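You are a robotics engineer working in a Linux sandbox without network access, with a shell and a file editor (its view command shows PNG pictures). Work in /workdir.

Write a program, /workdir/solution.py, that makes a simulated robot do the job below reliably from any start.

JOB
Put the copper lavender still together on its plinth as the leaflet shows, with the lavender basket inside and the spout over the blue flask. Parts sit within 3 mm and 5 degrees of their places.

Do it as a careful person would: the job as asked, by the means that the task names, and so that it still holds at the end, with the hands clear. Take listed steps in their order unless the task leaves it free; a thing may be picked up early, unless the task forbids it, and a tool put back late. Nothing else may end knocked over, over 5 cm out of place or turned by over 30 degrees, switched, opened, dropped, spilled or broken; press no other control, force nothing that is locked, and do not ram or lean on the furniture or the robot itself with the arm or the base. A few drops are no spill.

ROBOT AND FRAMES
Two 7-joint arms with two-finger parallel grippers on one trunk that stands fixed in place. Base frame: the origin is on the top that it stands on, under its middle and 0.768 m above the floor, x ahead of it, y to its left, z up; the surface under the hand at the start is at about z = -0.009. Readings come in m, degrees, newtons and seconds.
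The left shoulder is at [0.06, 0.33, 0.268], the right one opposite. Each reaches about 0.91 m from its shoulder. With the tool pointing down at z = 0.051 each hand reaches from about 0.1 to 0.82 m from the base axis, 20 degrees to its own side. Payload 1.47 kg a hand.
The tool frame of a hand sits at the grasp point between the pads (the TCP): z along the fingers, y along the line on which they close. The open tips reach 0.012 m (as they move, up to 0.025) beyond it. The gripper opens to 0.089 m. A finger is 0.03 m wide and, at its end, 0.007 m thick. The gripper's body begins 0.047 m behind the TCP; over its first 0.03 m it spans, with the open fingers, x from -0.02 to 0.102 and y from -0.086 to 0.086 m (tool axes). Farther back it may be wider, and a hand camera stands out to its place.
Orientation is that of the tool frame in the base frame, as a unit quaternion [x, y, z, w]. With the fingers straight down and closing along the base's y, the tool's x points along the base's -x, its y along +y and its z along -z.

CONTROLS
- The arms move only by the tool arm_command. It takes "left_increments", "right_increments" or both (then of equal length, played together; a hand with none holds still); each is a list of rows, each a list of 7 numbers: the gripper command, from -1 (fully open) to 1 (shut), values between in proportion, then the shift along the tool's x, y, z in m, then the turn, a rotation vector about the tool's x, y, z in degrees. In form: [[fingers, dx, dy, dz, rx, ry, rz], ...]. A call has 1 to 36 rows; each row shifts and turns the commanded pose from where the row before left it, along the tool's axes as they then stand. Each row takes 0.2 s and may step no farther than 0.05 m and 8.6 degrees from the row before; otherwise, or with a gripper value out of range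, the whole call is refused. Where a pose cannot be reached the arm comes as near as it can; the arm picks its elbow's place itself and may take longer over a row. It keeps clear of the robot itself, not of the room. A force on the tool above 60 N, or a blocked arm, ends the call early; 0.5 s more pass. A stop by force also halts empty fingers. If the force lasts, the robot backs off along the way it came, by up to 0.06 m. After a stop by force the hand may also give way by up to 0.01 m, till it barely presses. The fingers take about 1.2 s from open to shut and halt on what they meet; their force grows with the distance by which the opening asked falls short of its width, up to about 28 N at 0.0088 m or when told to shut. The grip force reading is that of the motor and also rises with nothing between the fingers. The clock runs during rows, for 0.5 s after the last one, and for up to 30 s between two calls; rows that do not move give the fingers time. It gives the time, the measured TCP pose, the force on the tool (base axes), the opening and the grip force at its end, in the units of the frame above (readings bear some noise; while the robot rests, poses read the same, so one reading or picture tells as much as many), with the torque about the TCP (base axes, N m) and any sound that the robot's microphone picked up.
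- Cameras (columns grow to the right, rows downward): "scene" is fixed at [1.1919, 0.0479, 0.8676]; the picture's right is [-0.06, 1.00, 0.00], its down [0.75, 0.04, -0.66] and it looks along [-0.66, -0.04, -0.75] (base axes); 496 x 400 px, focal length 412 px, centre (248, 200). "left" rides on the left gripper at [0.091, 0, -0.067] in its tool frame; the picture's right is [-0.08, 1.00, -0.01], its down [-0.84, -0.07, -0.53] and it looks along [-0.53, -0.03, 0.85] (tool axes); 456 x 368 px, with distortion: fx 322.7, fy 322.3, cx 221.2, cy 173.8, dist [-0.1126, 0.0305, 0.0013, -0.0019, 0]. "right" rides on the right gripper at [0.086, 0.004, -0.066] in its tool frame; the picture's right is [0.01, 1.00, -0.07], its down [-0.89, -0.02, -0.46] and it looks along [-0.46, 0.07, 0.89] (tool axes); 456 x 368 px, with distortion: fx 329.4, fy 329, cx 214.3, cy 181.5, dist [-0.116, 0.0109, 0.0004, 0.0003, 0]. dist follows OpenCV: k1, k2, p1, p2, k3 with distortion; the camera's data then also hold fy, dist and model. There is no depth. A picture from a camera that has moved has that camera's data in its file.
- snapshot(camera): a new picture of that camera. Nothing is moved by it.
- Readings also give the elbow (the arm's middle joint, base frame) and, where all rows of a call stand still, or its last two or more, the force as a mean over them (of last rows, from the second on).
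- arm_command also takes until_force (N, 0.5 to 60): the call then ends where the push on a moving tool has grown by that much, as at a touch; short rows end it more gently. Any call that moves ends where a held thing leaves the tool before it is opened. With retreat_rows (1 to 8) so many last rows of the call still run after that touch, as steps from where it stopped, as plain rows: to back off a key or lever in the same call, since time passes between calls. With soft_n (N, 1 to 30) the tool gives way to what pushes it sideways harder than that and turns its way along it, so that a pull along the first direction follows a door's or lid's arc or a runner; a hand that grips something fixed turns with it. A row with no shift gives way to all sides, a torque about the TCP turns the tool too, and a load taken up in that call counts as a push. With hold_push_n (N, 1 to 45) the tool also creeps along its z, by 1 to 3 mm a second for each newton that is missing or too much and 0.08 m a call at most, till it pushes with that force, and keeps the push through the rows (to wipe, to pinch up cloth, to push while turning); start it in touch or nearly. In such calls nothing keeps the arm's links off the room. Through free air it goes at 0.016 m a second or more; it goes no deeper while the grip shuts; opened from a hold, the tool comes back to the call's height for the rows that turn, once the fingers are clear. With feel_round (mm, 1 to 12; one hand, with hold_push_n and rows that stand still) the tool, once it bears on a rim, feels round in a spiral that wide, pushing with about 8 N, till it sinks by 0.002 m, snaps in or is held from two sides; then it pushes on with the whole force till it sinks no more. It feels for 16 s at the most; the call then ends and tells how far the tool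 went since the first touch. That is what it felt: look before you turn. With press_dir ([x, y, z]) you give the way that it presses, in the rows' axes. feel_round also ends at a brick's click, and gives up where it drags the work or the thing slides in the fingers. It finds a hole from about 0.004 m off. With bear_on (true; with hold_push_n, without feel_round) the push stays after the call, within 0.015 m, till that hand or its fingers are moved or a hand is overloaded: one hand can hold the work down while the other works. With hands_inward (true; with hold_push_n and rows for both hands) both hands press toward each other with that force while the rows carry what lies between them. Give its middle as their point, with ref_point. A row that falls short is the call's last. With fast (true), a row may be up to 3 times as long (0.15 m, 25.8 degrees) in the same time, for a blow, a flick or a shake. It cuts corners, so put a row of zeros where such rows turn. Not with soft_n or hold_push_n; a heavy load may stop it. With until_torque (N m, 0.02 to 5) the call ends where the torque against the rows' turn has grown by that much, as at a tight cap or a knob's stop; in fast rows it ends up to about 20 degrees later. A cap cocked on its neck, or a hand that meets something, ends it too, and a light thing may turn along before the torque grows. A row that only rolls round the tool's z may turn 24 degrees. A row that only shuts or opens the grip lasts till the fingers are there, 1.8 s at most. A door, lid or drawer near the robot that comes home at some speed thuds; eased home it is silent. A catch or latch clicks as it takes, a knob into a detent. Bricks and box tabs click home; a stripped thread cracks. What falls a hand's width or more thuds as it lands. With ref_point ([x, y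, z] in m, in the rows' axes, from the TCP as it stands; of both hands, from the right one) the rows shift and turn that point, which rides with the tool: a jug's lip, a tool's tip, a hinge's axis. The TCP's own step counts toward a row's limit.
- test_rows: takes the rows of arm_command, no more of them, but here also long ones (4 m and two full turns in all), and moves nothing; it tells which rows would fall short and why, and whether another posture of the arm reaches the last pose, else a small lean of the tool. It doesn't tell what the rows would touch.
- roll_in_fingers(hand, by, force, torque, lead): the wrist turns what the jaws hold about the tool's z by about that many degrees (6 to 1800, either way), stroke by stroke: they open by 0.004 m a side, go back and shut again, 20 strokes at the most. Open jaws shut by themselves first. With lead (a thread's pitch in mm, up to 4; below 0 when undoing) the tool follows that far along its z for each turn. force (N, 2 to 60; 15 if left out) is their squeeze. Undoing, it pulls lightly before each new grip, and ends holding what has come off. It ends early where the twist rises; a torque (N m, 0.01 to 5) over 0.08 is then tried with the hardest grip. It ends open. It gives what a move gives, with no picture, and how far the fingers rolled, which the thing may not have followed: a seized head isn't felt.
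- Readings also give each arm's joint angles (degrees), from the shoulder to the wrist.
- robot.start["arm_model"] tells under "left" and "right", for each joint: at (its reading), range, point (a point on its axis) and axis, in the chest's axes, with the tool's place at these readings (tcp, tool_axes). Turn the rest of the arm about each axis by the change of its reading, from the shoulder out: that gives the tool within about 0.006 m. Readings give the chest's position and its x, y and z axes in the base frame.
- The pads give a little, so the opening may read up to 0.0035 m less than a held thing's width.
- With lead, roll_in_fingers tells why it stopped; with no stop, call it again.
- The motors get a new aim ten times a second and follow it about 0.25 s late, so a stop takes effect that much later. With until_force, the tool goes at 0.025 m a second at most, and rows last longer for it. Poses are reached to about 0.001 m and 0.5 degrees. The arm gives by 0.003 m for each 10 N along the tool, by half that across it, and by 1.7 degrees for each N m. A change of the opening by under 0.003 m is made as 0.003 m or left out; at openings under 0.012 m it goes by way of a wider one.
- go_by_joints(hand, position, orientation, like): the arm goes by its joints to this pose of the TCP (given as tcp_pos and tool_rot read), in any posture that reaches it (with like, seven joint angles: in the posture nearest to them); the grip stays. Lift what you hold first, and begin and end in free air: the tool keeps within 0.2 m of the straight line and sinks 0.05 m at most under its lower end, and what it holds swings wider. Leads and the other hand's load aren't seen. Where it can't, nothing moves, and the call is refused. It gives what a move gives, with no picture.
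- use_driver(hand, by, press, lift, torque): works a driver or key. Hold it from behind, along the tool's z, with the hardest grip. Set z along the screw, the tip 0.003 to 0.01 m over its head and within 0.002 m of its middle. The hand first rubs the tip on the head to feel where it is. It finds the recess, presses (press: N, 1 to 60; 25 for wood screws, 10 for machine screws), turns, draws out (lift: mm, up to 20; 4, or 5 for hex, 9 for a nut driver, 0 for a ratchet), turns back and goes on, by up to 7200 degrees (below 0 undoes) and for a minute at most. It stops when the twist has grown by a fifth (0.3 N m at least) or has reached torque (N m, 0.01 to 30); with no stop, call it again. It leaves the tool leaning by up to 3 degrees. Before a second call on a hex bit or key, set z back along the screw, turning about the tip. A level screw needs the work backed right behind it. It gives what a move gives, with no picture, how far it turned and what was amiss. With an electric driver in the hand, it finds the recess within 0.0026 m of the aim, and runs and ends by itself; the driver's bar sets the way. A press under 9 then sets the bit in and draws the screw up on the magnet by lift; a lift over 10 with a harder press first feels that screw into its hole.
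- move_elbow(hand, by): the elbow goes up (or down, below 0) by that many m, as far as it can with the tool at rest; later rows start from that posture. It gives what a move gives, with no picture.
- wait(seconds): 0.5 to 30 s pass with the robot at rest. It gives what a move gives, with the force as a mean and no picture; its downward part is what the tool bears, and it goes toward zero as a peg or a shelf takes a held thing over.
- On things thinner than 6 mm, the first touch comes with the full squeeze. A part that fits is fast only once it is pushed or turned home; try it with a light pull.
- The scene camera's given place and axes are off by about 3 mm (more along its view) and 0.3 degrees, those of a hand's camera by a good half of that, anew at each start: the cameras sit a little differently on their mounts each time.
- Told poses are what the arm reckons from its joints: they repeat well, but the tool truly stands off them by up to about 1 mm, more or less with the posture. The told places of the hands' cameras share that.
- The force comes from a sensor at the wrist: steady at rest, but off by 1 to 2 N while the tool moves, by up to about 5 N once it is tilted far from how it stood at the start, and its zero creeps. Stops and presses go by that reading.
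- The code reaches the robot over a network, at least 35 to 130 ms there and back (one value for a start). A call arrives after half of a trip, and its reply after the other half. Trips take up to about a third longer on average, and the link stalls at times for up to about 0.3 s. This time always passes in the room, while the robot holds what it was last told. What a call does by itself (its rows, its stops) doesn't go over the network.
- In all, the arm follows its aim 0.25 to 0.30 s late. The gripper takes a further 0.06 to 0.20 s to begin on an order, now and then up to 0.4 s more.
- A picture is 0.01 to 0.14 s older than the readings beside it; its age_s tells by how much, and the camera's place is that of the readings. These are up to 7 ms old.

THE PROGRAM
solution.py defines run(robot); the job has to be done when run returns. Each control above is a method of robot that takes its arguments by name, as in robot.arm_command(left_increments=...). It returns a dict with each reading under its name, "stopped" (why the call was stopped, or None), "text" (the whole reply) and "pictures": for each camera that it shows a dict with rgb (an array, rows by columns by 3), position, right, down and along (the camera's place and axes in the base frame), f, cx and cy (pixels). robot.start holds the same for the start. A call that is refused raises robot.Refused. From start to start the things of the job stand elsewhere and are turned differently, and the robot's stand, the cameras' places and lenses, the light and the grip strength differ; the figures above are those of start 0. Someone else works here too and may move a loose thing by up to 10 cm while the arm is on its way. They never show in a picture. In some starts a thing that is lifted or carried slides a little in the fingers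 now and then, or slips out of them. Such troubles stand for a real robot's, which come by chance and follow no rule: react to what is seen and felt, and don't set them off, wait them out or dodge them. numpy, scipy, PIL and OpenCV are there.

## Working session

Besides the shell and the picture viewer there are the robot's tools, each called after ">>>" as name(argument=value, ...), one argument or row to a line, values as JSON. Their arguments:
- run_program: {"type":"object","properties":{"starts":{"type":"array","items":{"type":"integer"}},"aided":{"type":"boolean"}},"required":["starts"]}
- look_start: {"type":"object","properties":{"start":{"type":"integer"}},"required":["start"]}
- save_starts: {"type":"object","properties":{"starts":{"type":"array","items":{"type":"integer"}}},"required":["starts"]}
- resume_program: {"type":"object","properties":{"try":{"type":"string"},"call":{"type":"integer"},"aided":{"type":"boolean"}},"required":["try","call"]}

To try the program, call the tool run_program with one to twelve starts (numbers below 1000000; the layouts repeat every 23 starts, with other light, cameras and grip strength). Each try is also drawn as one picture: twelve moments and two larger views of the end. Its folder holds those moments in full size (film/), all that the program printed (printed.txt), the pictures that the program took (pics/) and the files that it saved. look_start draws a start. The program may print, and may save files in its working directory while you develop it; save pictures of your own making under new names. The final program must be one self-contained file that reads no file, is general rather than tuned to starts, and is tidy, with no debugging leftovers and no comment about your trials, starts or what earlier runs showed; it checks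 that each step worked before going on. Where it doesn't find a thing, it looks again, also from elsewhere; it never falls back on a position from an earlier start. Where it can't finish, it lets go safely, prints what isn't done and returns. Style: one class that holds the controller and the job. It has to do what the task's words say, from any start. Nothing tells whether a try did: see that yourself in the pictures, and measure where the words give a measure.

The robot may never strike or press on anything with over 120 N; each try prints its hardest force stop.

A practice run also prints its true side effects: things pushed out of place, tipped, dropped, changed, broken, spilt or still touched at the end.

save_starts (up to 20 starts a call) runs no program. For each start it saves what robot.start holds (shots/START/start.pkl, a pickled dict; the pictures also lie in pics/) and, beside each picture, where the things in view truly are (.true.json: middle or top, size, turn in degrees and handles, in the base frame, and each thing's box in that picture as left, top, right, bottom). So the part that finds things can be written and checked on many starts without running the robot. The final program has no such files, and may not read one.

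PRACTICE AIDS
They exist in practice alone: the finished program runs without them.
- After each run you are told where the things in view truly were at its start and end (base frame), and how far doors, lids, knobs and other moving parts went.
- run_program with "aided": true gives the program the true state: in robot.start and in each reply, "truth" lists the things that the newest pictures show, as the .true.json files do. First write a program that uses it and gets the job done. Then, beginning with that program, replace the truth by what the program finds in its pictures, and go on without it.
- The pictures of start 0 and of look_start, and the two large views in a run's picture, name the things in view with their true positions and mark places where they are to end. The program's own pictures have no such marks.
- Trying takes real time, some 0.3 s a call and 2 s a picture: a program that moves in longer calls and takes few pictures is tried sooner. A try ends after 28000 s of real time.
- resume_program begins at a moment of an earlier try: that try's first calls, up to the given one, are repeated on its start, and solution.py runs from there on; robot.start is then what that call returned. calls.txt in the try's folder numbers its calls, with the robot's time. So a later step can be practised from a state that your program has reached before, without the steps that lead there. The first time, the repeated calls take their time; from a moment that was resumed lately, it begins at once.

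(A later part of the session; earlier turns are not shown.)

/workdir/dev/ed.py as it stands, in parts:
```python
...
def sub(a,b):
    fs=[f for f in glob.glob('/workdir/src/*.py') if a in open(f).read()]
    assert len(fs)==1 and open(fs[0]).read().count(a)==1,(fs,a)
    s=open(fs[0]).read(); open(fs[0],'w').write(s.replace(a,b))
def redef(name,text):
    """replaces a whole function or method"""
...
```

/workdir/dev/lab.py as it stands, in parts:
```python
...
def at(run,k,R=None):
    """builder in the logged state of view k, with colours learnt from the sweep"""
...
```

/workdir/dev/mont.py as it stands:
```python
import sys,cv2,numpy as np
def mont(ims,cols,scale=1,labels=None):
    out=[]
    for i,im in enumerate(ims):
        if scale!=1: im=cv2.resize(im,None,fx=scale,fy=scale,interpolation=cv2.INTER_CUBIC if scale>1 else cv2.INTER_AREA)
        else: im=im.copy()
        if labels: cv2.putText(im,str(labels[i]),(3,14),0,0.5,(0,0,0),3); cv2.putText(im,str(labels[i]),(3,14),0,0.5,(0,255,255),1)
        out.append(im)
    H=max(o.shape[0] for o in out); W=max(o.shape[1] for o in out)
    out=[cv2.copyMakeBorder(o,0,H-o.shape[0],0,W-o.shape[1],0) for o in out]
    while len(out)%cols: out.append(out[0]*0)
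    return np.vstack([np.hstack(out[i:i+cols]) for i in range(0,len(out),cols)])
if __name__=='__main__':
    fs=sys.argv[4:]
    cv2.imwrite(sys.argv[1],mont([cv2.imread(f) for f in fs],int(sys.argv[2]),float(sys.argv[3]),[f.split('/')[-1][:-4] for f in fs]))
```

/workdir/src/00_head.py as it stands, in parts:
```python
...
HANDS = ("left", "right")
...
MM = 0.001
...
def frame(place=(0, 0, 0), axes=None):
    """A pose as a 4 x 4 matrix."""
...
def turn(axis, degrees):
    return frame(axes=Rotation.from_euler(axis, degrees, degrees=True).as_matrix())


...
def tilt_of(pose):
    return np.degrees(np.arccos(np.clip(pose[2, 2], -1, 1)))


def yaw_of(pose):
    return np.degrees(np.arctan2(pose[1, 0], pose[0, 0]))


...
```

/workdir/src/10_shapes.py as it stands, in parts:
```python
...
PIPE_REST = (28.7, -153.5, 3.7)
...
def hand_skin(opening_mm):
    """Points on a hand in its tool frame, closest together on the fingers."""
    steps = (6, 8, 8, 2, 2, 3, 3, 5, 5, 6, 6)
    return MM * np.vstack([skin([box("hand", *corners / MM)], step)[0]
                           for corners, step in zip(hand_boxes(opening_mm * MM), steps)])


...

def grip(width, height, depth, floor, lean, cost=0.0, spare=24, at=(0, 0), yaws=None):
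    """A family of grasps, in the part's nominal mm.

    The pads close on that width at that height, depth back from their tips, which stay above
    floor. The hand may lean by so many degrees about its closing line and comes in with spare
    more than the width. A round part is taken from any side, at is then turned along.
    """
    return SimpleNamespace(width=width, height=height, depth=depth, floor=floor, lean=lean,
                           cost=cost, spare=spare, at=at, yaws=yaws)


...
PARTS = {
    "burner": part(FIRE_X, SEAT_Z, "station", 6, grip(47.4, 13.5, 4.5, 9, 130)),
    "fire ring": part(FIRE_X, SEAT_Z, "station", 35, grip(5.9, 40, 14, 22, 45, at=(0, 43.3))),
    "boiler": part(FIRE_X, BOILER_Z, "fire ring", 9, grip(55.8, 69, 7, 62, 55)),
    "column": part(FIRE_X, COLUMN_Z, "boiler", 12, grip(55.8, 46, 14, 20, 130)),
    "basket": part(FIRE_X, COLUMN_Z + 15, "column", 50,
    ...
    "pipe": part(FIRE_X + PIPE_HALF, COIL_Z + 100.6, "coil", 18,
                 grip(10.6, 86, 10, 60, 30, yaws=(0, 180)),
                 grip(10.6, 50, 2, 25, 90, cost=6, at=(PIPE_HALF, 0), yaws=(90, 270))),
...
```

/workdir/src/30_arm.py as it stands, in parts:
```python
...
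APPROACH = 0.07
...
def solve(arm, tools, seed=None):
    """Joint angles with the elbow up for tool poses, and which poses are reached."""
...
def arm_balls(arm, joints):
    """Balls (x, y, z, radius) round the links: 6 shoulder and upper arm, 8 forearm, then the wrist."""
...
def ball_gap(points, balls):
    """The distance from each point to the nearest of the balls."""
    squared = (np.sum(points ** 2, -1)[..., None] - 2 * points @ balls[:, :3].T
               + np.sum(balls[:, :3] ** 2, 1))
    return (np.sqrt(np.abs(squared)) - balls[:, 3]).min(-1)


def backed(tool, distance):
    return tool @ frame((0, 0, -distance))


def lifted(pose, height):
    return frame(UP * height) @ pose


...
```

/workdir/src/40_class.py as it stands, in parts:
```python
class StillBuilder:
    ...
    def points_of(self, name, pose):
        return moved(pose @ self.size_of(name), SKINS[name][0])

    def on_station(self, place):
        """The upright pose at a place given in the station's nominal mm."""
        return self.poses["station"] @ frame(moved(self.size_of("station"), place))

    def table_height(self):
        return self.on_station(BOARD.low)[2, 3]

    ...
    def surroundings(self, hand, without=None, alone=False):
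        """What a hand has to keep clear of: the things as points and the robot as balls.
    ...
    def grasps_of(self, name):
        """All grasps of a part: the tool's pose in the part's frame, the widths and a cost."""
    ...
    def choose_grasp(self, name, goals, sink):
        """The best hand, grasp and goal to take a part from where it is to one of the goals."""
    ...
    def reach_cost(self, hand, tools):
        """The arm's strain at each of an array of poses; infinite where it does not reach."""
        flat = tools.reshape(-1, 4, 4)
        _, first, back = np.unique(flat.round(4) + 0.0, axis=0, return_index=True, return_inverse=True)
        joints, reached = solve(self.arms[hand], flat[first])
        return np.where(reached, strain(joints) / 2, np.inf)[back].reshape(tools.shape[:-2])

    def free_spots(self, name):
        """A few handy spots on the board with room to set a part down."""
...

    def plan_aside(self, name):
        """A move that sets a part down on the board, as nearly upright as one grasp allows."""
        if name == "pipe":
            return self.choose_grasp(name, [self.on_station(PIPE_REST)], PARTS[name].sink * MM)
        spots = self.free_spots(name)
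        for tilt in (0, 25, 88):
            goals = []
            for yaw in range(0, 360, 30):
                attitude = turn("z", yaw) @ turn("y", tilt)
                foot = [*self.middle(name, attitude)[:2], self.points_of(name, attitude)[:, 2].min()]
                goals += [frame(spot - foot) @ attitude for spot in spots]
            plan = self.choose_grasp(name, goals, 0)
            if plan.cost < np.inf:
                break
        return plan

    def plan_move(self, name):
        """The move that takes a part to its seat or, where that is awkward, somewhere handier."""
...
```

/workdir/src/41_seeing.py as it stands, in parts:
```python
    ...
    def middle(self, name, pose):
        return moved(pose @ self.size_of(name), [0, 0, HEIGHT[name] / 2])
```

```bash
cd /workdir && cat src/42_finding.py && cat dev/lab.py && cat dev/hooks.py && cat dev/build.py dev/ed.py
```

```text
    # ------------------------------------------------------------ finding

    def spot_station(self, views):
        """A first pose for the station, from the cool board lying on the warm table."""
        cell, ticks = 0.005, np.arange(-1.0, 1.3, 0.005)
        plan = grid(ticks, ticks, [0.005]).reshape(len(ticks), len(ticks), 3)
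        warming = np.zeros((*plan.shape[:2], 2), np.float32)
        for view in views:
            warmth = cv2.GaussianBlur(sample(view.colours[..., 0], project(view, plan)), (0, 0), 1.5)
            slope = np.dstack(np.gradient(warmth))
            seen = self.unhidden(view, plan.reshape(-1, 3), {}).reshape(plan.shape[:2])
            seen = cv2.erode(np.uint8(seen), np.ones((9, 9), np.uint8))[..., None]
            warming += seen * slope / (np.linalg.norm(slope, axis=2, keepdims=True) + 0.04)
        warming = cv2.GaussianBlur(warming, (0, 0), 1.5)
        local = grid(*[np.arange(-105, 106) * cell / MM] * 2, [0])
        best = (-np.inf, None)
        for yaw in range(0, 360, 3):
            places = moved(turn("z", -yaw), local)
            warm = np.float32((beyond(BOARD, places) > 0) | (beyond(PLINTH, places) < 0))
            match = sum(cv2.filter2D(warming[..., axis], -1, kernel)
                        for axis, kernel in enumerate(np.gradient(warm.reshape(211, 211))))
            if match.max() > best[0]:
                best = (match.max(), frame(plan.reshape(-1, 3)[match.argmax()]) @ turn("z", yaw))
        return best[1]

    def learn_colours(self, views):
        """Takes each camera's colour cast from the board."""
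        places = grid(np.arange(-410, 411, 10), np.arange(-190, 100, 10), [0])
        points = moved(self.poses["station"] @ self.size_of("station"), places)
        for camera in {view.camera for view in views}:
            board = [sample(view.colours, project(view, points))[self.unhidden(view, points, self.poses)]
                     for view in views if view.camera == camera]
            self.casts[camera] = np.median(np.vstack([*board, self.casts[camera]]), 0)

    def paint_at(self, view, points, paints):
        """How well the picture shows the expected paints at rows of points."""
        if view.paints is None:
            view.paints = paint_shares(view.colours - self.casts[view.camera])
        pixels, shares = project(view, points), np.zeros(points.shape[:-1])
        for paint in set(paints):
            shares[:, paints == paint] = sample(view.paints[paint], pixels[:, paints == paint])
        return shares.mean(1)

    def likeness(self, name, views, poses, count=90):
        """For each pose, the share of the thing's paints seen within its outline and around it."""
        inner, paints, outer = (column[:count] for column in probes(name))
        models = np.asarray(poses) @ self.size_of(name)
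        middles = models[:, :3] @ [0, 0, HEIGHT[name] / 2, 1]
        shares, counts = np.zeros((2, len(models))), np.zeros(len(models))
        for view in views:
            shown = self.unhidden(view, middles, {})
            counts += shown
            for share, points in zip(shares, (inner, outer)) if shown.any() else ():
                places = points @ models[shown, :3, :3].transpose(0, 2, 1) + models[shown, None, :3, 3]
                share[shown] += self.paint_at(view, places, paints)
        return shares / (counts + 0.3)

    def ground(self, places):
        """The points of table, board or plinth at places given in the station's nominal mm."""
        places = np.array(places, float)
        places[:, 2] = np.select([beyond(PLINTH, places) < 0, beyond(BOARD, places) < 0],
                                 [DECK_Z, 0], BOARD.low[2])
        return moved(self.poses["station"] @ self.size_of("station"), places)

    def likely_spots(self, name, views, near):
        """The spots on or about the board above which the pictures show a thing's colour."""
        if name == "leaflet":
            return self.ground(grid(np.arange(-600, 601, 12), np.arange(150, 500, 12), [0]))
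        spots = self.ground(grid(np.arange(-650, 651, 7), np.arange(-320, 450, 7), [0]))
        spots = spots[(spots[:, 0] > 0.05) & (ball_gap(spots + 0.04 * UP, self.trunk) > 0.01)]
        if near is not None:
            spots = spots[np.linalg.norm((spots - near)[:, :2], axis=1) < 0.16]
        shares, counts = np.zeros((2, len(spots)))
        points = spots[:, None] + grid((-12, 0, 12), (-12, 0, 12), (8, 35)) * MM * (
            (4, 4, 1) if name in ("fire ring", "pipe") else (2, 2, 1) if name == "coil" else 1)
        for view in views:
            shown = self.unhidden(view, spots + 0.02 * UP, {})
            counts += shown
            if shown.any():
                shares[shown] += self.paint_at(view, points[shown], np.full(18, SHAPES[name][0].paint))
        return spots[np.argsort(-shares / (counts + 0.3))[:5000 if name == "pipe" else 2200]]

    def candidates(self, name, views, spots, upset):
        """The few poses over the spots at which the pictures' colours best fit a thing."""
        taken = [self.middle(other, pose) for other, pose in self.poses.items()
                 if other in PARTS and other not in (name, "pipe")] + self.decoys
        found = []
        for attitude in attitudes(name, upset):
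            attitude = frame(axes=self.poses["station"][:3, :3]) @ attitude
            foot = [*self.middle(name, attitude)[:2], self.points_of(name, attitude)[:, 2].min()]
            poses = np.tile(attitude, (len(spots), 1, 1))
            poses[:, :3, 3] = spots - foot
            for count, kept in ((10, 300), (30, 80), (90, 40)):
                within, around = self.likeness(name, views, poses, count)
                merit = within - around * (0.8 if count > 10 else 0.3)
                order = np.argsort(-merit)[:kept]
                poses, merit = poses[order], merit[order]
            found += zip(merit, poses)
        chosen = []
        for _, pose in sorted(found, key=lambda option: -option[0]):
            middle = self.middle(name, pose)
            close = [other for other in chosen if np.linalg.norm(middle - self.middle(name, other)) < 0.03]
            if (len(close) < 6 and all(angle_between(pose, other) > 25 for other in close)
                    and all(np.linalg.norm((middle - other)[:2]) > 0.03 for other in taken)):
                chosen.append(pose)
            if len(chosen) == (12 if upset else 6):
                break
        return chosen

    def agreement(self, name, views, pose, pieces=None, spread=0.7):
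        """How well each visible point of a thing's outline lies on an edge."""
        shares = [np.zeros(1)]
        for view in views:
            lines = self.seen_outline(view, name, {**self.poses, name: pose}, pieces)
            if len(lines[0]):
                shares.append(on_edges(view, *self.drawn(view, name, pose, *lines)[1:], spread))
        return np.concatenate(shares)

    def spun(self, name, views, pose):
        """A round part's pose, turned about its axis until its pointer lies on edges.

        The coil's lead-in only stands out from its shiny turns when seen nearly along the axis.
        """
        if name == "coil":
            middle = self.middle(name, pose)
            views = [view for view in views if unit(view.pose[:3, 3] - middle) @ pose[:3, 2] > 0.86] or views
        for yaws in (np.arange(0, 360, 4), np.arange(-4, 4.5, 1)):
            pose = max((pose @ turn("z", yaw) for yaw in yaws), key=lambda spun: np.sum(
                self.agreement(name, views, spun, [POINTERS[name]], 1.2) - 0.2))
        return pose

    def match(self, name, views, pose, doubt, spin=False, **options):
        """Fits a thing from a guess. Quality runs from 0 to 1; evidence grows with the outline."""
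        views = [view for view in views if in_frame(view, project(view, self.middle(name, pose)), -20)]
        pose = self.fit(views, {name: (pose, doubt)}, (6, 4, 2.5, 1.5, 1, 0.7), **options)[name]
        if spin and name in POINTERS:
            pose = self.spun(name, views, pose)
            pose = self.fit(views, {name: (pose, doubt_of(2, 2, 2, 0.5))}, (1, 0.7), **options)[name]
        shares = self.agreement(name, views, pose) * min(1, self.likeness(name, views, [pose])[0, 0] / 0.2)
        fineness = sum(view.focal[0] / np.linalg.norm((view.pose - pose)[:3, 3]) for view in views)
        return SimpleNamespace(pose=pose, quality=shares.sum() / (len(shares) + 5),
                               evidence=np.sum(shares - POOR_MATCH) / (fineness + 300))

    def possible(self, name, pose):
        """Whether a part can be there: not sunk into the top, nor through another part's wall."""
        if name not in PARTS:
            return True
        points = self.points_of(name, pose)[::3]
        for other in set(PARTS) & set(self.poses) - {name}:
            theirs = self.points_of(other, self.poses[other])[::3]
            if min(share_within(other, moved(inverse(self.poses[other] @ self.size_of(other)), points)),
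                   share_within(name, moved(inverse(pose @ self.size_of(name)), theirs))) > 0.06:
                return False
        return np.mean(points[:, 2] < self.ground(self.in_station(points))[:, 2] - 6 * MM) < 0.01

    def unexplained(self, view, name):
        """A copy of a view in which the edges of all other known things are faint."""
        kept = np.ones(view.edges.shape[:2], np.float32)
        others = {other: pose for other, pose in self.poses.items() if other != name}
        for other, pose in others.items():
            _, pixels, normals = self.drawn(view, other, pose, *self.seen_outline(view, other, others))
            dashes = pixels[:, None] + np.array([-2, 2])[:, None] * normals[:, None, ::-1] * [1, -1]
            cv2.polylines(kept, np.int32(dashes * 8), False, 0.05, 2, shift=3)
        return SimpleNamespace(**{**vars(view), "edges": view.edges * kept[..., None]})

    def search(self, name, views, near=None):
        """The best match for a thing in any attitude: anywhere, or else near a point."""
        views = [self.unexplained(view, name) for view in views]
        spots = self.likely_spots(name, views, near)
        guesses = self.candidates(name, views, spots, True)
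        if name in PARTS:
            guesses += self.candidates(name, views, spots, False) + [self.place_of(name)]
        if name == "pipe":
            guesses.append(self.on_station(PIPE_REST))

        def merit(match):
            upright = 1.4 if tilt_of(match.pose) < 35 else 1
            return self.possible(name, match.pose) * max(match.evidence, 1e-5) * match.quality * upright

        best = max((self.match(name, views, pose, doubt_of(6, 3, 12, 12)) for pose in guesses), key=merit)
        best = self.match(name, views, best.pose, doubt_of(3, 2, 3, 3), spin=True)
        best.quality *= self.possible(name, best.pose)
        return best

"""offline lab: loads the program's source and logged views"""
from util import *
import glob,time
np.set_printoptions(precision=2,suppress=True,linewidth=170)
exec(''.join(open(f).read() for f in sorted(glob.glob('/workdir/src/*.py'))))
NAMES={'spirit burner':'burner','iron fire ring':'fire ring','copper boiler':'boiler','copper column':'column','lavender basket':'basket','onion dome':'dome','blue essence flask':'flask','cooling pot':'cooling pot','cooling coil':'coil','swan neck pipe':'pipe','still plinth':'station','leaflet':'leaflet'}
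def tpose(t):
    n=NAMES[t['name']]; P=frame(t['centre'])@turn('z',t['yaw'])
    if n=='leaflet': return P@frame([0,-t['size'][1]/2,-t['size'][2]/2])@turn('x',-LEAFLET_LEAN)
    return P@frame([-(t['size'][0]-t['size'][1])/2 if n=='cooling pot' else 0,0,-t['size'][2]/2])
def builder(st=0):
    return StillBuilder(SimpleNamespace(start=start(st)))
def records(run):
    out=[]
    with open(glob.glob(f'/workdir/runs/{run}*views.pkl' if run[-1]=='/' else f'/workdir/runs/{run}*/views.pkl')[0],'rb') as f:
        while True:
            try: out.append(pickle.load(f))
            except EOFError: return out
def view_of(b,r):
    p=dict(r['pic'],rgb=cv2.imdecode(r['pic']['rgb'],1)); b.reading=r['reading']
    v=b.make_view(r['camera'],p); v.rgb=p['rgb']; v.rec=r; return v
def tscale(T):
    return np.array(scales({t['name']:t for t in T.values()}))
def overlay(b,view,names,poses,size=380,crop=True,dots=True):
    P=[];W=[]
    for n in names:
        pts,tg=b.seen_outline(view,n,poses)[:2]
        if len(pts)<3: continue
        pl,px,nr=b.drawn(view,n,poses[n],pts,tg); P.append(px); W.append(nearest_edges(view,px,nr,0.8)[1])
    if not P: P=[np.array([[0,0],view.size])]; W=[np.zeros(2)]
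    P=np.vstack(P); W=np.concatenate(W)
    lo,hi=(P.min(0)-8,P.max(0)+8) if crop is True else (np.zeros(2),view.size*1.) if crop is False else crop
    c=(lo+hi)/2; k=size/(hi-lo).max(); s=-1 if view.camera!='scene' else 1
    M=np.array([[s*k,0,size/2-s*k*c[0]],[0,s*k,size/2-s*k*c[1]]])
    im=cv2.warpAffine((255*(view.rgb[:,:,::-1]/255.)**0.75).astype(np.uint8),M,(size,size),flags=cv2.INTER_CUBIC)
    for p,w in zip(P@M[:,:2].T+M[:,2],W if dots else []): cv2.circle(im,tuple(np.int32(p*16)),14,(0,255,0) if w>0.4 else (255,0,255),-1,cv2.LINE_AA,4)
    return im
def around(view,pt,r):
    c=project(view,pt); h=r*view.focal[0]/np.linalg.norm(pt-view.pose[:3,3]); return (c-h,c+h)
def save(ims,cols,name='a',labels=None): cv2.imwrite(f'/workdir/v/{name}.png',mont(ims,cols,1,labels))
def err(b,n,P,T):
    if n not in T: return np.zeros(5)
    t=T[n]
    if n=='leaflet': c=b.middle(n,P)
    else: c=moved(P@b.size_of(n),[22.27 if n=='cooling pot' else 0,0,t['size'][2]/2/MM/b.scale[1]])
    return np.r_[(c-t['centre'])*1000,tilt_of(P)-t['tilt'],(yaw_of(P)-t['yaw']+180)%360-180 if n not in PARTS or n in KEYED else 0]
def calibrated():
    for s,st in zip((1,3,6,7,9,10),pickle.load(open('/workdir/dev/calib.pkl','rb'))):
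        R=records('009_start%d/'%s); b=builder(s); b.scale=st[1]; b.start=s
        for h in HANDS: b.mount_fix[h]=frame(st[2][h][:3])@turn_about(np.zeros(3),st[2][h][3:])
        V=[view_of(b,r) for r in R[2:]]; T={**R[-1]['truth'],**R[2]['truth']}
        b.poses={n:tpose(t) for n,t in T.items()}; b.learn_colours([v for v in V if v.rec['tag'] in('scene','mid')])
        yield b,V,T
def at(run,k,R=None):
    """builder in the logged state of view k, with colours learnt from the sweep"""
    R=R or records(run+'/'); b=builder(0); r=R[k]
    b.poses,b.scale,b.mount_fix,b.placed=dict(r['poses']),r['scale'],r['fix'],r['placed']
    b.held=r['held'] and SimpleNamespace(**r['held'])
    for x in R[:2]: b.mounts[x['camera']]=view_of(b,x).told; b.mounts[x['camera']]=inverse(b.tool(x['camera']))@b.mounts[x['camera']]
    b.learn_colours([view_of(b,x) for x in R[2:10]]); b.reading=r['reading']; vars(b).update(r.get('more',{}))
    return b,R


# ---- development hooks
import pickle as _pk, time as _tm, traceback as _tb
np.set_printoptions(precision=1,suppress=True,linewidth=170)
_NAMES={'spirit burner':'burner','iron fire ring':'fire ring','copper boiler':'boiler','copper column':'column','lavender basket':'basket','onion dome':'dome','blue essence flask':'flask','cooling pot':'cooling pot','cooling coil':'coil','swan neck pipe':'pipe','still plinth':'station','leaflet':'leaflet'}
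def _log(*a):
    with open('log.txt','a') as f: print(*a,file=f)
_T={}; _TAG=['']
def _tpose(n):
    t=_T[n]; P=frame(t['centre'])@turn('z',t['yaw'])
    if n=='leaflet': return P@frame([0,-t['size'][1]/2,-t['size'][2]/2])@turn('x',-LEAFLET_LEAN)
    return P@frame([-(t['size'][0]-t['size'][1])/2 if n=='cooling pot' else 0,0,-t['size'][2]/2])
def _upd(r):
    for t in r.get('truth') or []:
        if t['name'] in _NAMES: _T[_NAMES[t['name']]]=t
def _err(self,n,P):
    if n not in _T: return ''
    t=_T[n]; c=moved(P@self.size_of(n),[22.27 if n=='cooling pot' else 0,0,HEIGHT[n]/2])
    return f"err {(c-t['centre'])*1000} tilt {tilt_of(P):.1f}/{t['tilt']}"+(f" dyaw {(yaw_of(P)-t['yaw']+180)%360-180:.1f}" if n=='station' or n in KEYED else '')
def _snapshot(self,camera):
    r=self.robot.snapshot(camera=camera); _upd(r); p=r['pictures'][camera]
    rec=dict(tag=_TAG[-1],camera=camera,pic=dict(p,rgb=cv2.imencode('.png',p['rgb'],[cv2.IMWRITE_PNG_COMPRESSION,1])[1]),truth=dict(_T),reading={k:v for k,v in self.reading.items() if k not in('pictures','truth','text')},
      poses=dict(self.poses),scale=self.scale.copy(),fix={k:v.copy() for k,v in self.mount_fix.items()},held=self.held and dict(vars(self.held)),placed=list(self.placed),
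      more={k:_pk.loads(_pk.dumps(getattr(self,k))) for k in('casts','last_seen','set_down','moves','shunned','shaken')})
    with open('views.pkl','ab') as f: _pk.dump(rec,f)
    self._n=getattr(self,'_n',-1)+1
    return self.make_view(camera,p)
StillBuilder.snapshot=_snapshot
def _wrap(name,after=None):
    if not hasattr(StillBuilder,name): return
    f=getattr(StillBuilder,name)
    def g(self,*a,**k):
        _TAG.append(name+':'+(a[0] if a and isinstance(a[0],str) else self.held.name if self.held else '')); t0=_tm.process_time()
        try: r=f(self,*a,**k)
        finally: tag=_TAG.pop()
        s=after and after(self,r,*a)
        if s is not None: _log(f"[{self.reading['time']:.0f}s v{getattr(self,'_n',0)} cpu{_tm.process_time()-t0:.1f}] {tag} {s}")
        return r
    setattr(StillBuilder,name,g)
def _off(self,n):
    if n not in self.poses: return ' LOST'
    d=inverse(self.place_of(n))@self.poses[n]
    return _err(self,n,self.poses[n])+(f" off {d[:3,3]*1000} tilt {tilt_of(d):.1f} yaw {yaw_of(d):.1f} misfit {self.misfit(n):.2f}" if np.linalg.norm(d[:3,3])<0.03 else f" at {np.int32(self.poses[n][:3,3]*1000)} tilt {tilt_of(self.poses[n]):.1f}")
_Q=[]
_wrap('match',lambda s,r,*a:_Q.append(r.quality))
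def _q():
    s=f" q {max(_Q,default=0):.2f}/{len(_Q)}"; _Q.clear(); return s
_wrap('inspect',lambda s,r,n,*a:_off(s,n)+_q())
_wrap('seek',lambda s,r,n,*a:_off(s,n)+_q())
_wrap('check_still',lambda s,r:f"{s.placed} {np.round(np.array(_Q)*100)}"+_q())
_wrap('see_held',lambda s,r,*a:_err(s,s.held.name,s.tool(s.held.hand)@s.held.grip)+f" grip {s.held.grip[:3,3]*1000} {Rotation.from_matrix(FINGERS_DOWN[:3,:3]@s.held.grip[:3,:3]).as_euler('zyx',degrees=True)} w {s.opening(s.held.hand)*1000:.1f}"+f" q {np.round(np.array(_Q)*100)}"+_q()[:0])
_wrap('survey',lambda s,r:_err(s,'station',s.poses['station'])+f" scale {s.scale*100} missing {[n for n in SEARCH_ORDER if n not in s.poses]}"+_q()[:0])
_wrap('choose_grasp',lambda s,r,n,g,*a:f"goals {len(g)} cost {r.cost:.1f}"+(f" {r.hand} lean {180-tilt_of(r.grasp.tool):.0f} w {r.grasp.width*1000:.1f} grip {inverse(r.grasp.tool)[:3,3]*1000}" if r.cost<1e9 else ''))
_wrap('lower',lambda s,r,*a:f"{r*1000:.1f}" if r>0.0015 else None)
def _elb(s,h):
    a=s.arms[h]; return np.linalg.norm(forward(a,solve(a,[s.tool(h)])[0])[1][0,3]-s.reading[h+'_elbow'])
_wrap('lift_elbow',lambda s,r,h:f"still {_elb(s,h):.2f} {s.joints(h)}" if _elb(s,h)>0.08 else None)
_wrap('swing_over',lambda s,r,h,t:f"{s.tool(h)[:3,3]*1000}" if s.poses else None)
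_wrap('send',lambda s,r,h,*a:f"{s.reading['stopped']} "+' '.join(l[-90:] for l in s.reading['text'].split('\n') if 'out of reach' in l)+f" {s.joints(h)}" if r and not(_TAG[-1].startswith('lower') and s.reading['stopped']) else None)
_wrap('route',lambda s,r,h,t:None if len(r) else f"NONE {s.tool(h)[:3,3]*1000} {t[:3,3]*1000}")
_wrap('notice_moves',lambda s,r,v:f"{v.camera} lost {list(set(PARTS)-set(s.poses))} shaken {s.shaken}" if r or (s.shaken and 'check_still:' not in _TAG) else None)
for _n in('put','pick','sweep','side_view','recover'): _wrap(_n)
_wrap('work',lambda s,r:f"placed {len(s.placed)}")
_mi=Mishap.__init__
def _mishap(self,*a): _mi(self,*a); _log('   MISHAP',_TAG,*a)
Mishap.__init__=_mishap
class _Robot:
    def __init__(s,r): s._r=r; s._n=0
    def __getattr__(s,k):
        f=getattr(s._r,k)
        if k in('start','Refused'): return f
        def g(**a):
            s._n+=1
            try: r=f(**a)
            except s._r.Refused as e:
                open('replies.txt','a').write(f"{s._n} {k} REFUSED {e}\n"); _log('   REFUSED',s._n,k,_TAG[2:],str(e)[:150]); raise
            if k!='snapshot':
                n=[len(v) for q,v in a.items() if q.endswith('increments')]
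                open('replies.txt','a').write(f"{s._n} {k} {n} {_TAG[2:]} {[q for q in a]} stopped={r['stopped']} {r['text']!r}\n")
            return r
        return g
_init=StillBuilder.__init__
StillBuilder.__init__=lambda s,r:_init(s,_Robot(r))
"""build.py [hooks] [RUN:VIEW code]: the last form starts from the logged state of a view and runs code with b"""
import sys,glob,pickle
s=''.join(open(f).read() for f in sorted(glob.glob('/workdir/src/*.py')))
args=sys.argv[1:]
while args:
    a=args.pop(0)
    if ':' not in a: s+=open(f'/workdir/dev/{a}.py').read(); continue
    run,k=a.split(':'); f=open(f'/workdir/runs/{run}/views.pkl','rb')
    R=[pickle.load(f) for _ in range(int(k)+1)]; r=R[-1]
    st={q:r[q] for q in('poses','scale','fix','held','placed')}
    st['mounts']=[(x['camera'],{q:v for q,v in x['pic'].items() if q!='rgb'},x['reading']) for x in R[:2]]
    st['more']=r.get('more',{})
    st['model']=pickle.load(open('/workdir/shots/0/start.pkl','rb'))['arm_model']
    calls=[l.split()[0] for l in open(f'/workdir/runs/{run}/calls.txt') if 'snapshot' in l]
    print('resume at call',calls[int(k)],r['tag'])
    s+=f'''
def run(robot):
    st=_pk.loads({pickle.dumps(st)!r})
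    robot.start.setdefault('arm_model',st['model'])
    b=StillBuilder(robot); b.poses,b.scale,b.mount_fix,b.placed=st['poses'],st['scale'],st['fix'],st['placed']
    b.held=st['held'] and SimpleNamespace(**st['held'])
    for h,p,r in st['mounts']:
        b.reading=r; b.mounts[h]=inverse(b.tool(h))@b.make_view(h,dict(p,rgb=np.zeros((9,9,3)))).told
    b.reading=robot.start
    for h in HANDS: b.set_fingers(h,0 if b.held and b.held.hand==h else b.opening(h))
    vars(b).update(st['more']); b.survey=lambda:None
    {args.pop(0)}
'''
compile(s,'solution.py','exec'); open('/workdir/solution.py','w').write(s); print(len(s.splitlines()),'lines')
import glob,re
def sub(a,b):
    fs=[f for f in glob.glob('/workdir/src/*.py') if a in open(f).read()]
    assert len(fs)==1 and open(fs[0]).read().count(a)==1,(fs,a)
    s=open(fs[0]).read(); open(fs[0],'w').write(s.replace(a,b))
def redef(name,text):
    """replaces a whole function or method"""
    for f in glob.glob('/workdir/src/*.py'):
        s=open(f).read(); m=re.search(r'^( *)def '+name+r'\(.*\n(?:(?:\\1 +.*)?\n)*'.replace('\\\\1','\\1'),s,re.M)
        if m:
            old=m.group(0); tail=old[len(old.rstrip('\n')):]
            open(f,'w').write(s[:m.start()]+(text.strip('\n')+tail if text else '')+s[m.end():]); return
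    raise KeyError(name)
```

```bash
cd /workdir && ls runs/013_start9 runs/013_start9/film runs/013_start11; grep -n "leaflet" runs/013_start21/*.txt | head
```

```text
runs/013_start11:
calls.txt
film
film.png
log.txt
pics
printed.txt
replies.txt
solution.py
views.pkl

runs/013_start9:
calls.txt
film
film.png
log.txt
pics
printed.txt
replies.txt
solution.py
views.pkl

runs/013_start9/film:
00_0s.png
01_28s.png
02_50s.png
03_112s.png
04_137s.png
05_175s.png
06_217s.png
07_263s.png
08_340s.png
09_500s.png
10_685s.png
11_835s.png
```

View /workdir/runs/013_start9/film/08_340s.png

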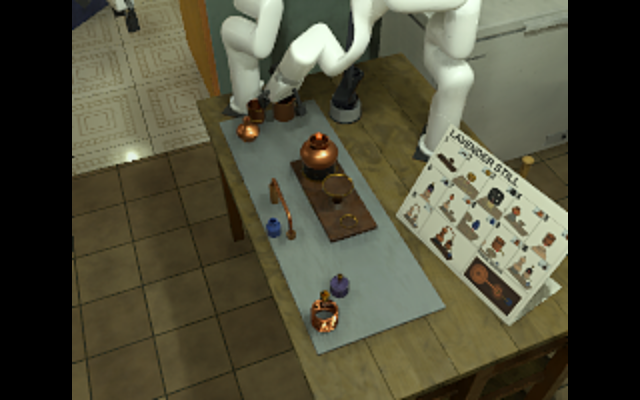

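```bash
cd /workdir/dev && cat > g1.py <<'E'
from lab import *
import sys
def why(b,name,goals,sink):
    grasps=list(b.grasps_of(name)); offsets=np.array([g.tool for g in grasps]); picks=b.poses[name]@offsets
    for hand in HANDS:
        c1=b.reach_cost(hand,picks); c2=b.reach_cost(hand,lifted(picks,.03)); c3=b.reach_cost(hand,backed(picks,APPROACH))
        ok=np.isfinite(c1+c2+c3); print(hand,len(picks),'reach',np.isfinite(c1).sum(),np.isfinite(c1+c2).sum(),ok.sum())
        ar=b.surroundings(hand,without=name,alone=True); out=[]
        for i in np.flatnonzero(np.isfinite(c1)):
            tools=np.array([picks[i],backed(picks[i],.03),backed(picks[i],APPROACH)]); J=solve(b.arms[hand],tools)[0]
            pts=hand_skin(round(grasps[i].wide/MM))@tools[:,:3,:3].transpose(0,2,1)+tools[:,None,:3,3]
            L=arm_balls(b.arms[hand],J); lg=ar.tree.query(L[...,:3])[0]-L[...,3]
            g=np.array([ar.tree.query(pts,distance_upper_bound=.04)[0].min(),pts[...,2].min()-b.table_height(),ball_gap(pts[:,::5],ar.balls).min()/2,lg[:,:4].min()+.03,lg[:,4:].min()/2,(ball_gap(L[...,:3],ar.balls)-L[...,3])[:,8:].min()/2])*1000
            out.append((g.min(),ok[i],picks[i][:3,2].round(2),picks[i][:3,0].round(2),g.round(0),J[0].round(0)))
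        for o in sorted(out,key=lambda o:-o[0])[:6]: print('  ',*o)
if __name__=='__main__':
    b,R=at('013_start9',41)
    for n,p in b.poses.items(): print(n,(p[:3,3]*1000).round(),round(tilt_of(p)),round(yaw_of(p)))
    why(b,'column',None,0); why(b,'cooling pot',None,0)
    b,R=at('013_start11',65)
    for n,p in b.poses.items(): print(n,(p[:3,3]*1000).round(),round(tilt_of(p)),round(yaw_of(p)),p[:3,2])
    print(R[65]['truth']['flask'],b.table_height())
    why(b,'flask',None,0)
E
python3 g1.py
```

```text
station [382.  82.   9.] 0 42
leaflet [511. 444.   5.] 31 54
flask [563. -19.   9.] 1 30
basket [677. 205.   6.] 2 42
burner [311.  21.  27.] 1 -151
fire ring [312.  20.  26.] 1 145
boiler [312.  20.  70.] 0 68
cooling pot [  88. -186.    8.] 0 157
dome [ 231. -248.    8.] 0 39
coil [773. 201.  10.] 0 114
column [ 142. -260.    9.] 1 50
pipe [508. -15.  13.] 1 41
left 744 reach 449 446 409
   1.7548009948378214 True [-0.63 -0.07 -0.77] [ 0.77  0.06 -0.64] [  2.  26.   3. 100.  28.  12.] [62. 45. 10. 86. 35. 66. 55.]
   1.4440416465498476 True [-0.71 -0.27 -0.65] [ 0.61  0.22 -0.76] [ 1.  4.  9. 99. 22. 27.] [54. 42. 15. 97. 49. 58. 53.]
   1.388386178694635 True [-0.6  -0.23 -0.77] [ 0.72  0.26 -0.64] [  1.  26.   8. 104.  29.  13.] [59. 38. 13. 99. 42. 52. 60.]
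   1.363549241186206 True [-0.52 -0.38 -0.77] [ 0.63  0.44 -0.64] [  1.  25.  14. 106.  32.  13.] [ 57.  33.  17. 109.  51.  38.  64.]
   1.168582427651458 True [-0.62 -0.45 -0.64] [ 0.53  0.36 -0.76] [  1.   3.  15. 102.  26.  25.] [ 52.  36.  19. 108.  62.  44.  52.]
   1.1368863455907172 True [-0.93 -0.09 -0.35] [-0.35 -0.02  0.94] [ 1. 41.  4. 81. 11. 58.] [  52.   63.   14.   69.   48.   88. -133.]
right 744 reach 171 168 168
   1.4440416465498476 True [-0.71 -0.27 -0.65] [ 0.61  0.22 -0.76] [  1.   4.   9. 163.  22.  50.] [ 28.  -2.   0. 159.   6.  72.   4.]
   1.363549241186206 True [-0.52 -0.38 -0.77] [ 0.63  0.44 -0.64] [  1.  25.  14. 168.  32.  34.] [ 38. -13.   0. 165.   1.  68.   2.]
   1.168582427651458 True [-0.62 -0.45 -0.64] [ 0.53  0.36 -0.76] [  1.   3.  15. 168.  26.  52.] [ 38.  -1.   0. 158.   2.  73.   2.]
   0.6199288561273638 True [-0.4  -0.5  -0.77] [ 0.5   0.58 -0.64] [  1.  25.  13. 172.  38.  34.] [ 47. -13.  -0. 165.  -3.  68.  -1.]
   0.5941529419168428 True [-0.32 -0.7  -0.64] [ 0.28  0.58 -0.77] [  1.   3.   7. 178.  32.  50.] [ 57.  -1.  -1. 159.  -8.  73.  -3.]
   0.4723711332931319 True [-0.12 -0.76 -0.64] [ 0.12  0.63 -0.77] [  0.   2.   2. 183.  28.  46.] [ 67.  -3.  -1. 161. -12.  72.  -5.]
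left 412 reach 293 290 266
   10.271590798825468 True [-0.25 -0.59 -0.77] [ 0.31  0.7  -0.64] [ 11.  29.  24. 101.  59.  10.] [ 63.  18.  25. 131. 108.  11.  46.]
   7.217164484825185 True [-0.34 -0.8  -0.5 ] [-0.21 -0.46  0.87] [ 12.  48.   7. 103.  28.  28.] [  68.   18.   10.  138.  131.   40. -162.]
   6.153068099430337 True [-0.51 -0.38 -0.77] [ 0.62  0.45 -0.64] [  6.  30.  17. 106.  50.  21.] [ 62.  20.  16. 127.  66.  34.  56.]
   5.528254615598321 True [-0.39 -0.51 -0.77] [ 0.48  0.6  -0.64] [  6.  30.  23. 104.  51.  25.] [ 63.  18.  19. 132.  83.  23.  55.]
   5.353745798612447 True [-0.39 -0.3  -0.87] [ 0.7   0.51 -0.5 ] [  6.  50.   5. 103.  60.   7.] [ 68.  19.  13. 127.  50.  29.  73.]
   4.6861184246799334 True [-0.53 -0.68 -0.5 ] [-0.32 -0.39  0.86] [  8.  48.   5. 109.   7.  46.] [  58.   21.   14.  134.  106.   44. -154.]
right 412 reach 65 60 60
   10.999021680935975 True [-0.25 -0.59 -0.77] [ 0.31  0.7  -0.64] [ 11.  29.  24. 199.  59.  41.] [ 73.  -7.   0. 159.   4.  69.   4.]
   10.32993599287247 True [-0.07 -0.5  -0.87] [ 0.13  0.86 -0.5 ] [ 20.  50.  10. 202.  73.  30.] [ 81. -19.  -0. 166.  -1.  63.  -0.]
   7.908610823641846 True [-0.09 -0.64 -0.77] [ 0.12  0.76 -0.64] [ 17.  29.   8. 202.  67.  25.] [ 81.  -7.  -0. 158.  -1.  69.   0.]
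   6.153068099430337 True [-0.51 -0.38 -0.77] [ 0.62  0.45 -0.64] [  6.  30.  17. 191.  50.  41.] [ 58. -11.   1. 163.  15.  67.  12.]
   5.528254615598321 True [-0.39 -0.51 -0.77] [ 0.48  0.6  -0.64] [  6.  30.  23. 195.  51.  47.] [ 65.  -9.   1. 160.  10.  68.   8.]
   4.541644608764385 True [ 0.71 -0.31 -0.64] [-0.58  0.25 -0.77] [  5.   7.   8. 211.  56.  21.] [123.  -7.  -1. 165. -28.  70. -13.]
station [ 448. -141.    9.] 0 86 [0. 0. 1.]
leaflet [331. 161.   4.] 30 86 [-0.5   0.03  0.86]
flask [ 669. -257.   17.] 92 -146 [ 0.99 -0.15 -0.04]
basket [ 442. -230.  146.] 1 -38 [-0.01  0.01  1.  ]
burner [ 442. -230.   27.] 1 -131 [0.01 0.01 1.  ]
fire ring [ 443. -229.   26.] 0 3 [-0. -0.  1.]
boiler [ 443. -229.   69.] 0 152 [ 0. -0.  1.]
cooling pot [ 364. -485.   10.] 1 1 [0.01 0.   1.  ]
dome [ 441. -229.  185.] 0 -139 [0. 0. 1.]
coil [580. 125.   9.] 0 -10 [ 0. -0.  1.]
column [ 442. -230.  129.] 2 3 [-0.03 -0.    1.  ]
pipe [ 598. -124.   13.] 0 86 [ 0.01 -0.    1.  ]
{'name': 'blue essence flask', 'centre': [0.692, -0.259, 0.015], 'size': [0.037, 0.037, 0.047], 'yaw': -97.0, 'tilt': 92, 'foot_top_z': [-0.011, 0.042]} -0.002227579519307108
left 744 reach 14 14 14
   -22.313107224458353 True [ 0.55 -0.49 -0.67] [-0.83 -0.22 -0.52] [  1. -15. 165. -22. -17. 129.] [  45.   77.   -3.   51.    4.    5. -135.]
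   -22.315279752223553 True [ 0.55 -0.49 -0.67] [0.83 0.22 0.52] [  1. -13. 166. -22. -17. 129.] [45. 77. -3. 51.  4.  5. 45.]
   -23.782362581510466 True [ 0.57 -0.31 -0.76] [0.81 0.07 0.59] [  1.  -5. 155. -24. -24. 114.] [ 48.  82. -11.  36.  -8.  24.  55.]
   -23.782929533108884 True [ 0.57 -0.31 -0.76] [-0.81 -0.07 -0.59] [  1. -11. 156. -24. -24. 114.] [  48.   82.  -11.   36.   -8.   24. -125.]
   -31.043050901044367 True [ 0.4  -0.52 -0.75] [0.91 0.13 0.39] [  1. -11. 178. -31. -16. 139.] [40. 80.  6. 40. 10. 20. 32.]
   -31.04400194773669 True [ 0.4  -0.52 -0.75] [-0.91 -0.13 -0.39] [  1. -11. 172. -31. -16. 139.] [  40.   80.    6.   40.   10.   20. -148.]
right 744 reach 111 111 101
   11.48899286550784 True [-0.04 -0.03 -1.  ] [ 0.99 -0.15 -0.04] [ 30.  11. 258. 190.  37. 136.] [ 7. 48. -0. 79. -1. 56. 16.]
   10.576264660692129 True [ 0.13 -0.05 -0.99] [-0.98  0.14 -0.14] [ 14.  11. 210. 193.  24. 127.] [   9.   41.   -2.   94.   -5.   38. -160.]
   10.576264660692125 True [ 0.13 -0.05 -0.99] [ 0.98 -0.14  0.14] [ 29.  11. 240. 193.  24. 127.] [ 9. 41. -2. 94. -5. 38. 20.]
   7.8709389667142515 True [-0.21 -0.   -0.98] [ 0.97 -0.15 -0.21] [ 31.   8. 267. 186.  39. 140.] [ 6. 59.  0. 58.  1. 75. 14.]
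   4.605077364556797 True [-0.    0.23 -0.97] [ 0.99 -0.15 -0.04] [ 29.   5. 256. 196.  45. 133.] [-1. 46.  5. 85. 13. 50.  2.]
   3.745006417400783 True [ 0.17  0.2  -0.97] [ 0.97 -0.19  0.13] [ 27.   4. 234. 198.  24. 124.] [-1. 39.  6. 99. 14. 32.  2.]
```

```bash
cd /workdir/dev && cat > e1.py <<'E'
from ed import *
sub("cost=0.0, spare=24, at","cost=0.0, spare=16, at")
sub("grip(10.6, 86, 10, 60, 30, yaws=(0, 180))","grip(10.6, 86, 10, 60, 30, spare=24, yaws=(0, 180))")
redef('plan_aside','''
    def plan_aside(self, name):
        """A move that sets a part down on the board, as nearly upright as one grasp allows.

        A part that has to stay on its side is turned with its top towards the robot.
        """
        if name == "pipe":
            return self.choose_grasp(name, [self.on_station(PIPE_REST)], PARTS[name].sink * MM)
        pose, spots = self.poses[name], self.free_spots(name)
        spin = turn("z", -np.degrees(np.arctan2(pose[2, 1], pose[2, 0])))
        for tilt, yaws in ((0, range(0, 360, 30)), (15, range(0, 360, 30)), (tilt_of(pose), (-30, 0, 30))):
            goals = [self.resting(name, turn("z", yaw) @ turn("y", -tilt) @ spin, spots) for yaw in yaws]
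            plan = self.choose_grasp(name, np.concatenate(goals), 0)
            if plan.cost < np.inf or tilt_of(pose) < 15:
                break
        return plan
''')
sub('''    def table_height(self):''','''    def resting(self, name, attitude, spots):
        """The poses of a thing that is turned that way and rests on each of the spots."""
        foot = [*self.middle(name, attitude)[:2], self.points_of(name, attitude)[:, 2].min()]
        poses = np.tile(attitude, (len(spots), 1, 1))
        poses[:, :3, 3] = np.reshape(spots, (-1, 3)) - foot
        return poses

    def table_height(self):''')
sub('''            attitude = frame(axes=self.poses["station"][:3, :3]) @ attitude
            foot = [*self.middle(name, attitude)[:2], self.points_of(name, attitude)[:, 2].min()]
            poses = np.tile(attitude, (len(spots), 1, 1))
            poses[:, :3, 3] = spots - foot
''','''            poses = self.resting(name, frame(axes=self.poses["station"][:3, :3]) @ attitude, spots)
''')
E
python3 e1.py; cat util.py | head -60; ls /workdir/dev
```

```text
import json,pickle,cv2,numpy as np,sys
sys.path.insert(0,'/workdir/dev')
from mont import mont
def truth(i):
    T={}
    for c in ['scene','left','right']:
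        for t in json.load(open(f'/workdir/shots/{i}/pics/000_{c}.true.json'))['things']: T[t['name']]=t
    return T
def start(i): return pickle.load(open(f'/workdir/shots/{i}/start.pkl','rb'))
def loadpic(f):
    p=json.load(open(f[:-4]+'.json')); p['rgb']=cv2.imread(f)[:,:,::-1].copy(); return p
def proj(p,X):
    X=np.asarray(X,float); M=np.array([p['right'],p['down'],p['along']])
    c=(X-np.array(p['position']))@M.T
    x=c[...,0]/c[...,2]; y=c[...,1]/c[...,2]
    if 'dist' in p:
        k1,k2,p1,p2,k3=p['dist']; r=x*x+y*y; g=1+k1*r+k2*r*r+k3*r**3
        x,y=x*g+2*p1*x*y+p2*(r+2*x*x),y*g+p1*(r+2*y*y)+2*p2*x*y
    return np.stack([p['f']*x+p['cx'],p.get('fy',p['f'])*y+p['cy']],-1)
def scales(T):
    return (T['still plinth']['size'][0]+T['swan neck pipe']['size'][0]+T['cooling pot']['size'][0])/(0.316+0.1475+0.1172),sum(T[n]['size'][2] for n in('cooling coil','swan neck pipe','still plinth','onion dome'))/(0.1155+0.1018+0.0896+0.077)
def side(p,base,sxy,sz,hw=60,z0=-10,z1=90,k=5,u=None):
    d=base-p['position']
    if u is None: u=np.array([d[1],-d[0],0]); u/=np.linalg.norm(u)
    xs=np.arange(-hw*k,hw*k)/k; zs=np.arange(z1*k,z0*k,-1)/k
    X=base+xs[None,:,None]*u*sxy/1000+zs[:,None,None]*np.array([0,0,sz/1000])
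    q=(proj(p,X)-0.5).astype(np.float32)
    im=cv2.remap(p['rgb'][:,:,::-1],q[...,0],q[...,1],cv2.INTER_CUBIC); im=(255*(im/255.)**0.7).astype(np.uint8)
    g=im.copy()
    for x in range(-hw//10*10,hw,10): cv2.line(g,((x+hw)*k,0),((x+hw)*k,9999),(255,255,0),1); cv2.putText(im,str(x),((x+hw)*k,len(zs)-3),0,0.35,(0,255,0),1)
    for z in range(z0,z1,10): cv2.line(g,(0,(z1-z)*k),(9999,(z1-z)*k),(255,255,0),1); cv2.putText(im,str(z),(0,(z1-z)*k),0,0.35,(0,255,0),1)
    return cv2.addWeighted(im,0.75,g,0.25,0)
def top(p,base,yaw,sxy,x0,x1,hw,k=3):
    a=np.radians(yaw); u=np.array([np.cos(a),np.sin(a),0]); v=np.array([-u[1],u[0],0])
    xs=np.arange(x0*k,x1*k)/k; ys=np.arange(hw*k,-hw*k,-1)/k
    X=base+(xs[None,:,None]*u+ys[:,None,None]*v)*sxy/1000
    q=(proj(p,X)-0.5).astype(np.float32)
    im=cv2.remap(p['rgb'][:,:,::-1],q[...,0],q[...,1],cv2.INTER_CUBIC); g=im.copy()
    for x in range(x0,x1,20): cv2.line(g,((x-x0)*k,0),((x-x0)*k,9999),(255,255,0),1); cv2.putText(im,str(x),((x-x0)*k,len(ys)-3),0,0.35,(0,255,0),1)
    for y in range(-hw,hw,20): cv2.line(g,(0,(hw-y)*k),(9999,(hw-y)*k),(255,255,0),1); cv2.putText(im,str(y),(0,(hw-y)*k),0,0.35,(0,255,0),1)
    return cv2.addWeighted(im,0.75,g,0.25,0)
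aid.py
base.py
build.py
calib.pkl
calib.py
collect.py
dig.py
e1.py
ed.py
g1.py
hooks.py
lab.py
mont.py
paints.pkl
params.json
t.py
t2.py
tune.py
util.py
```

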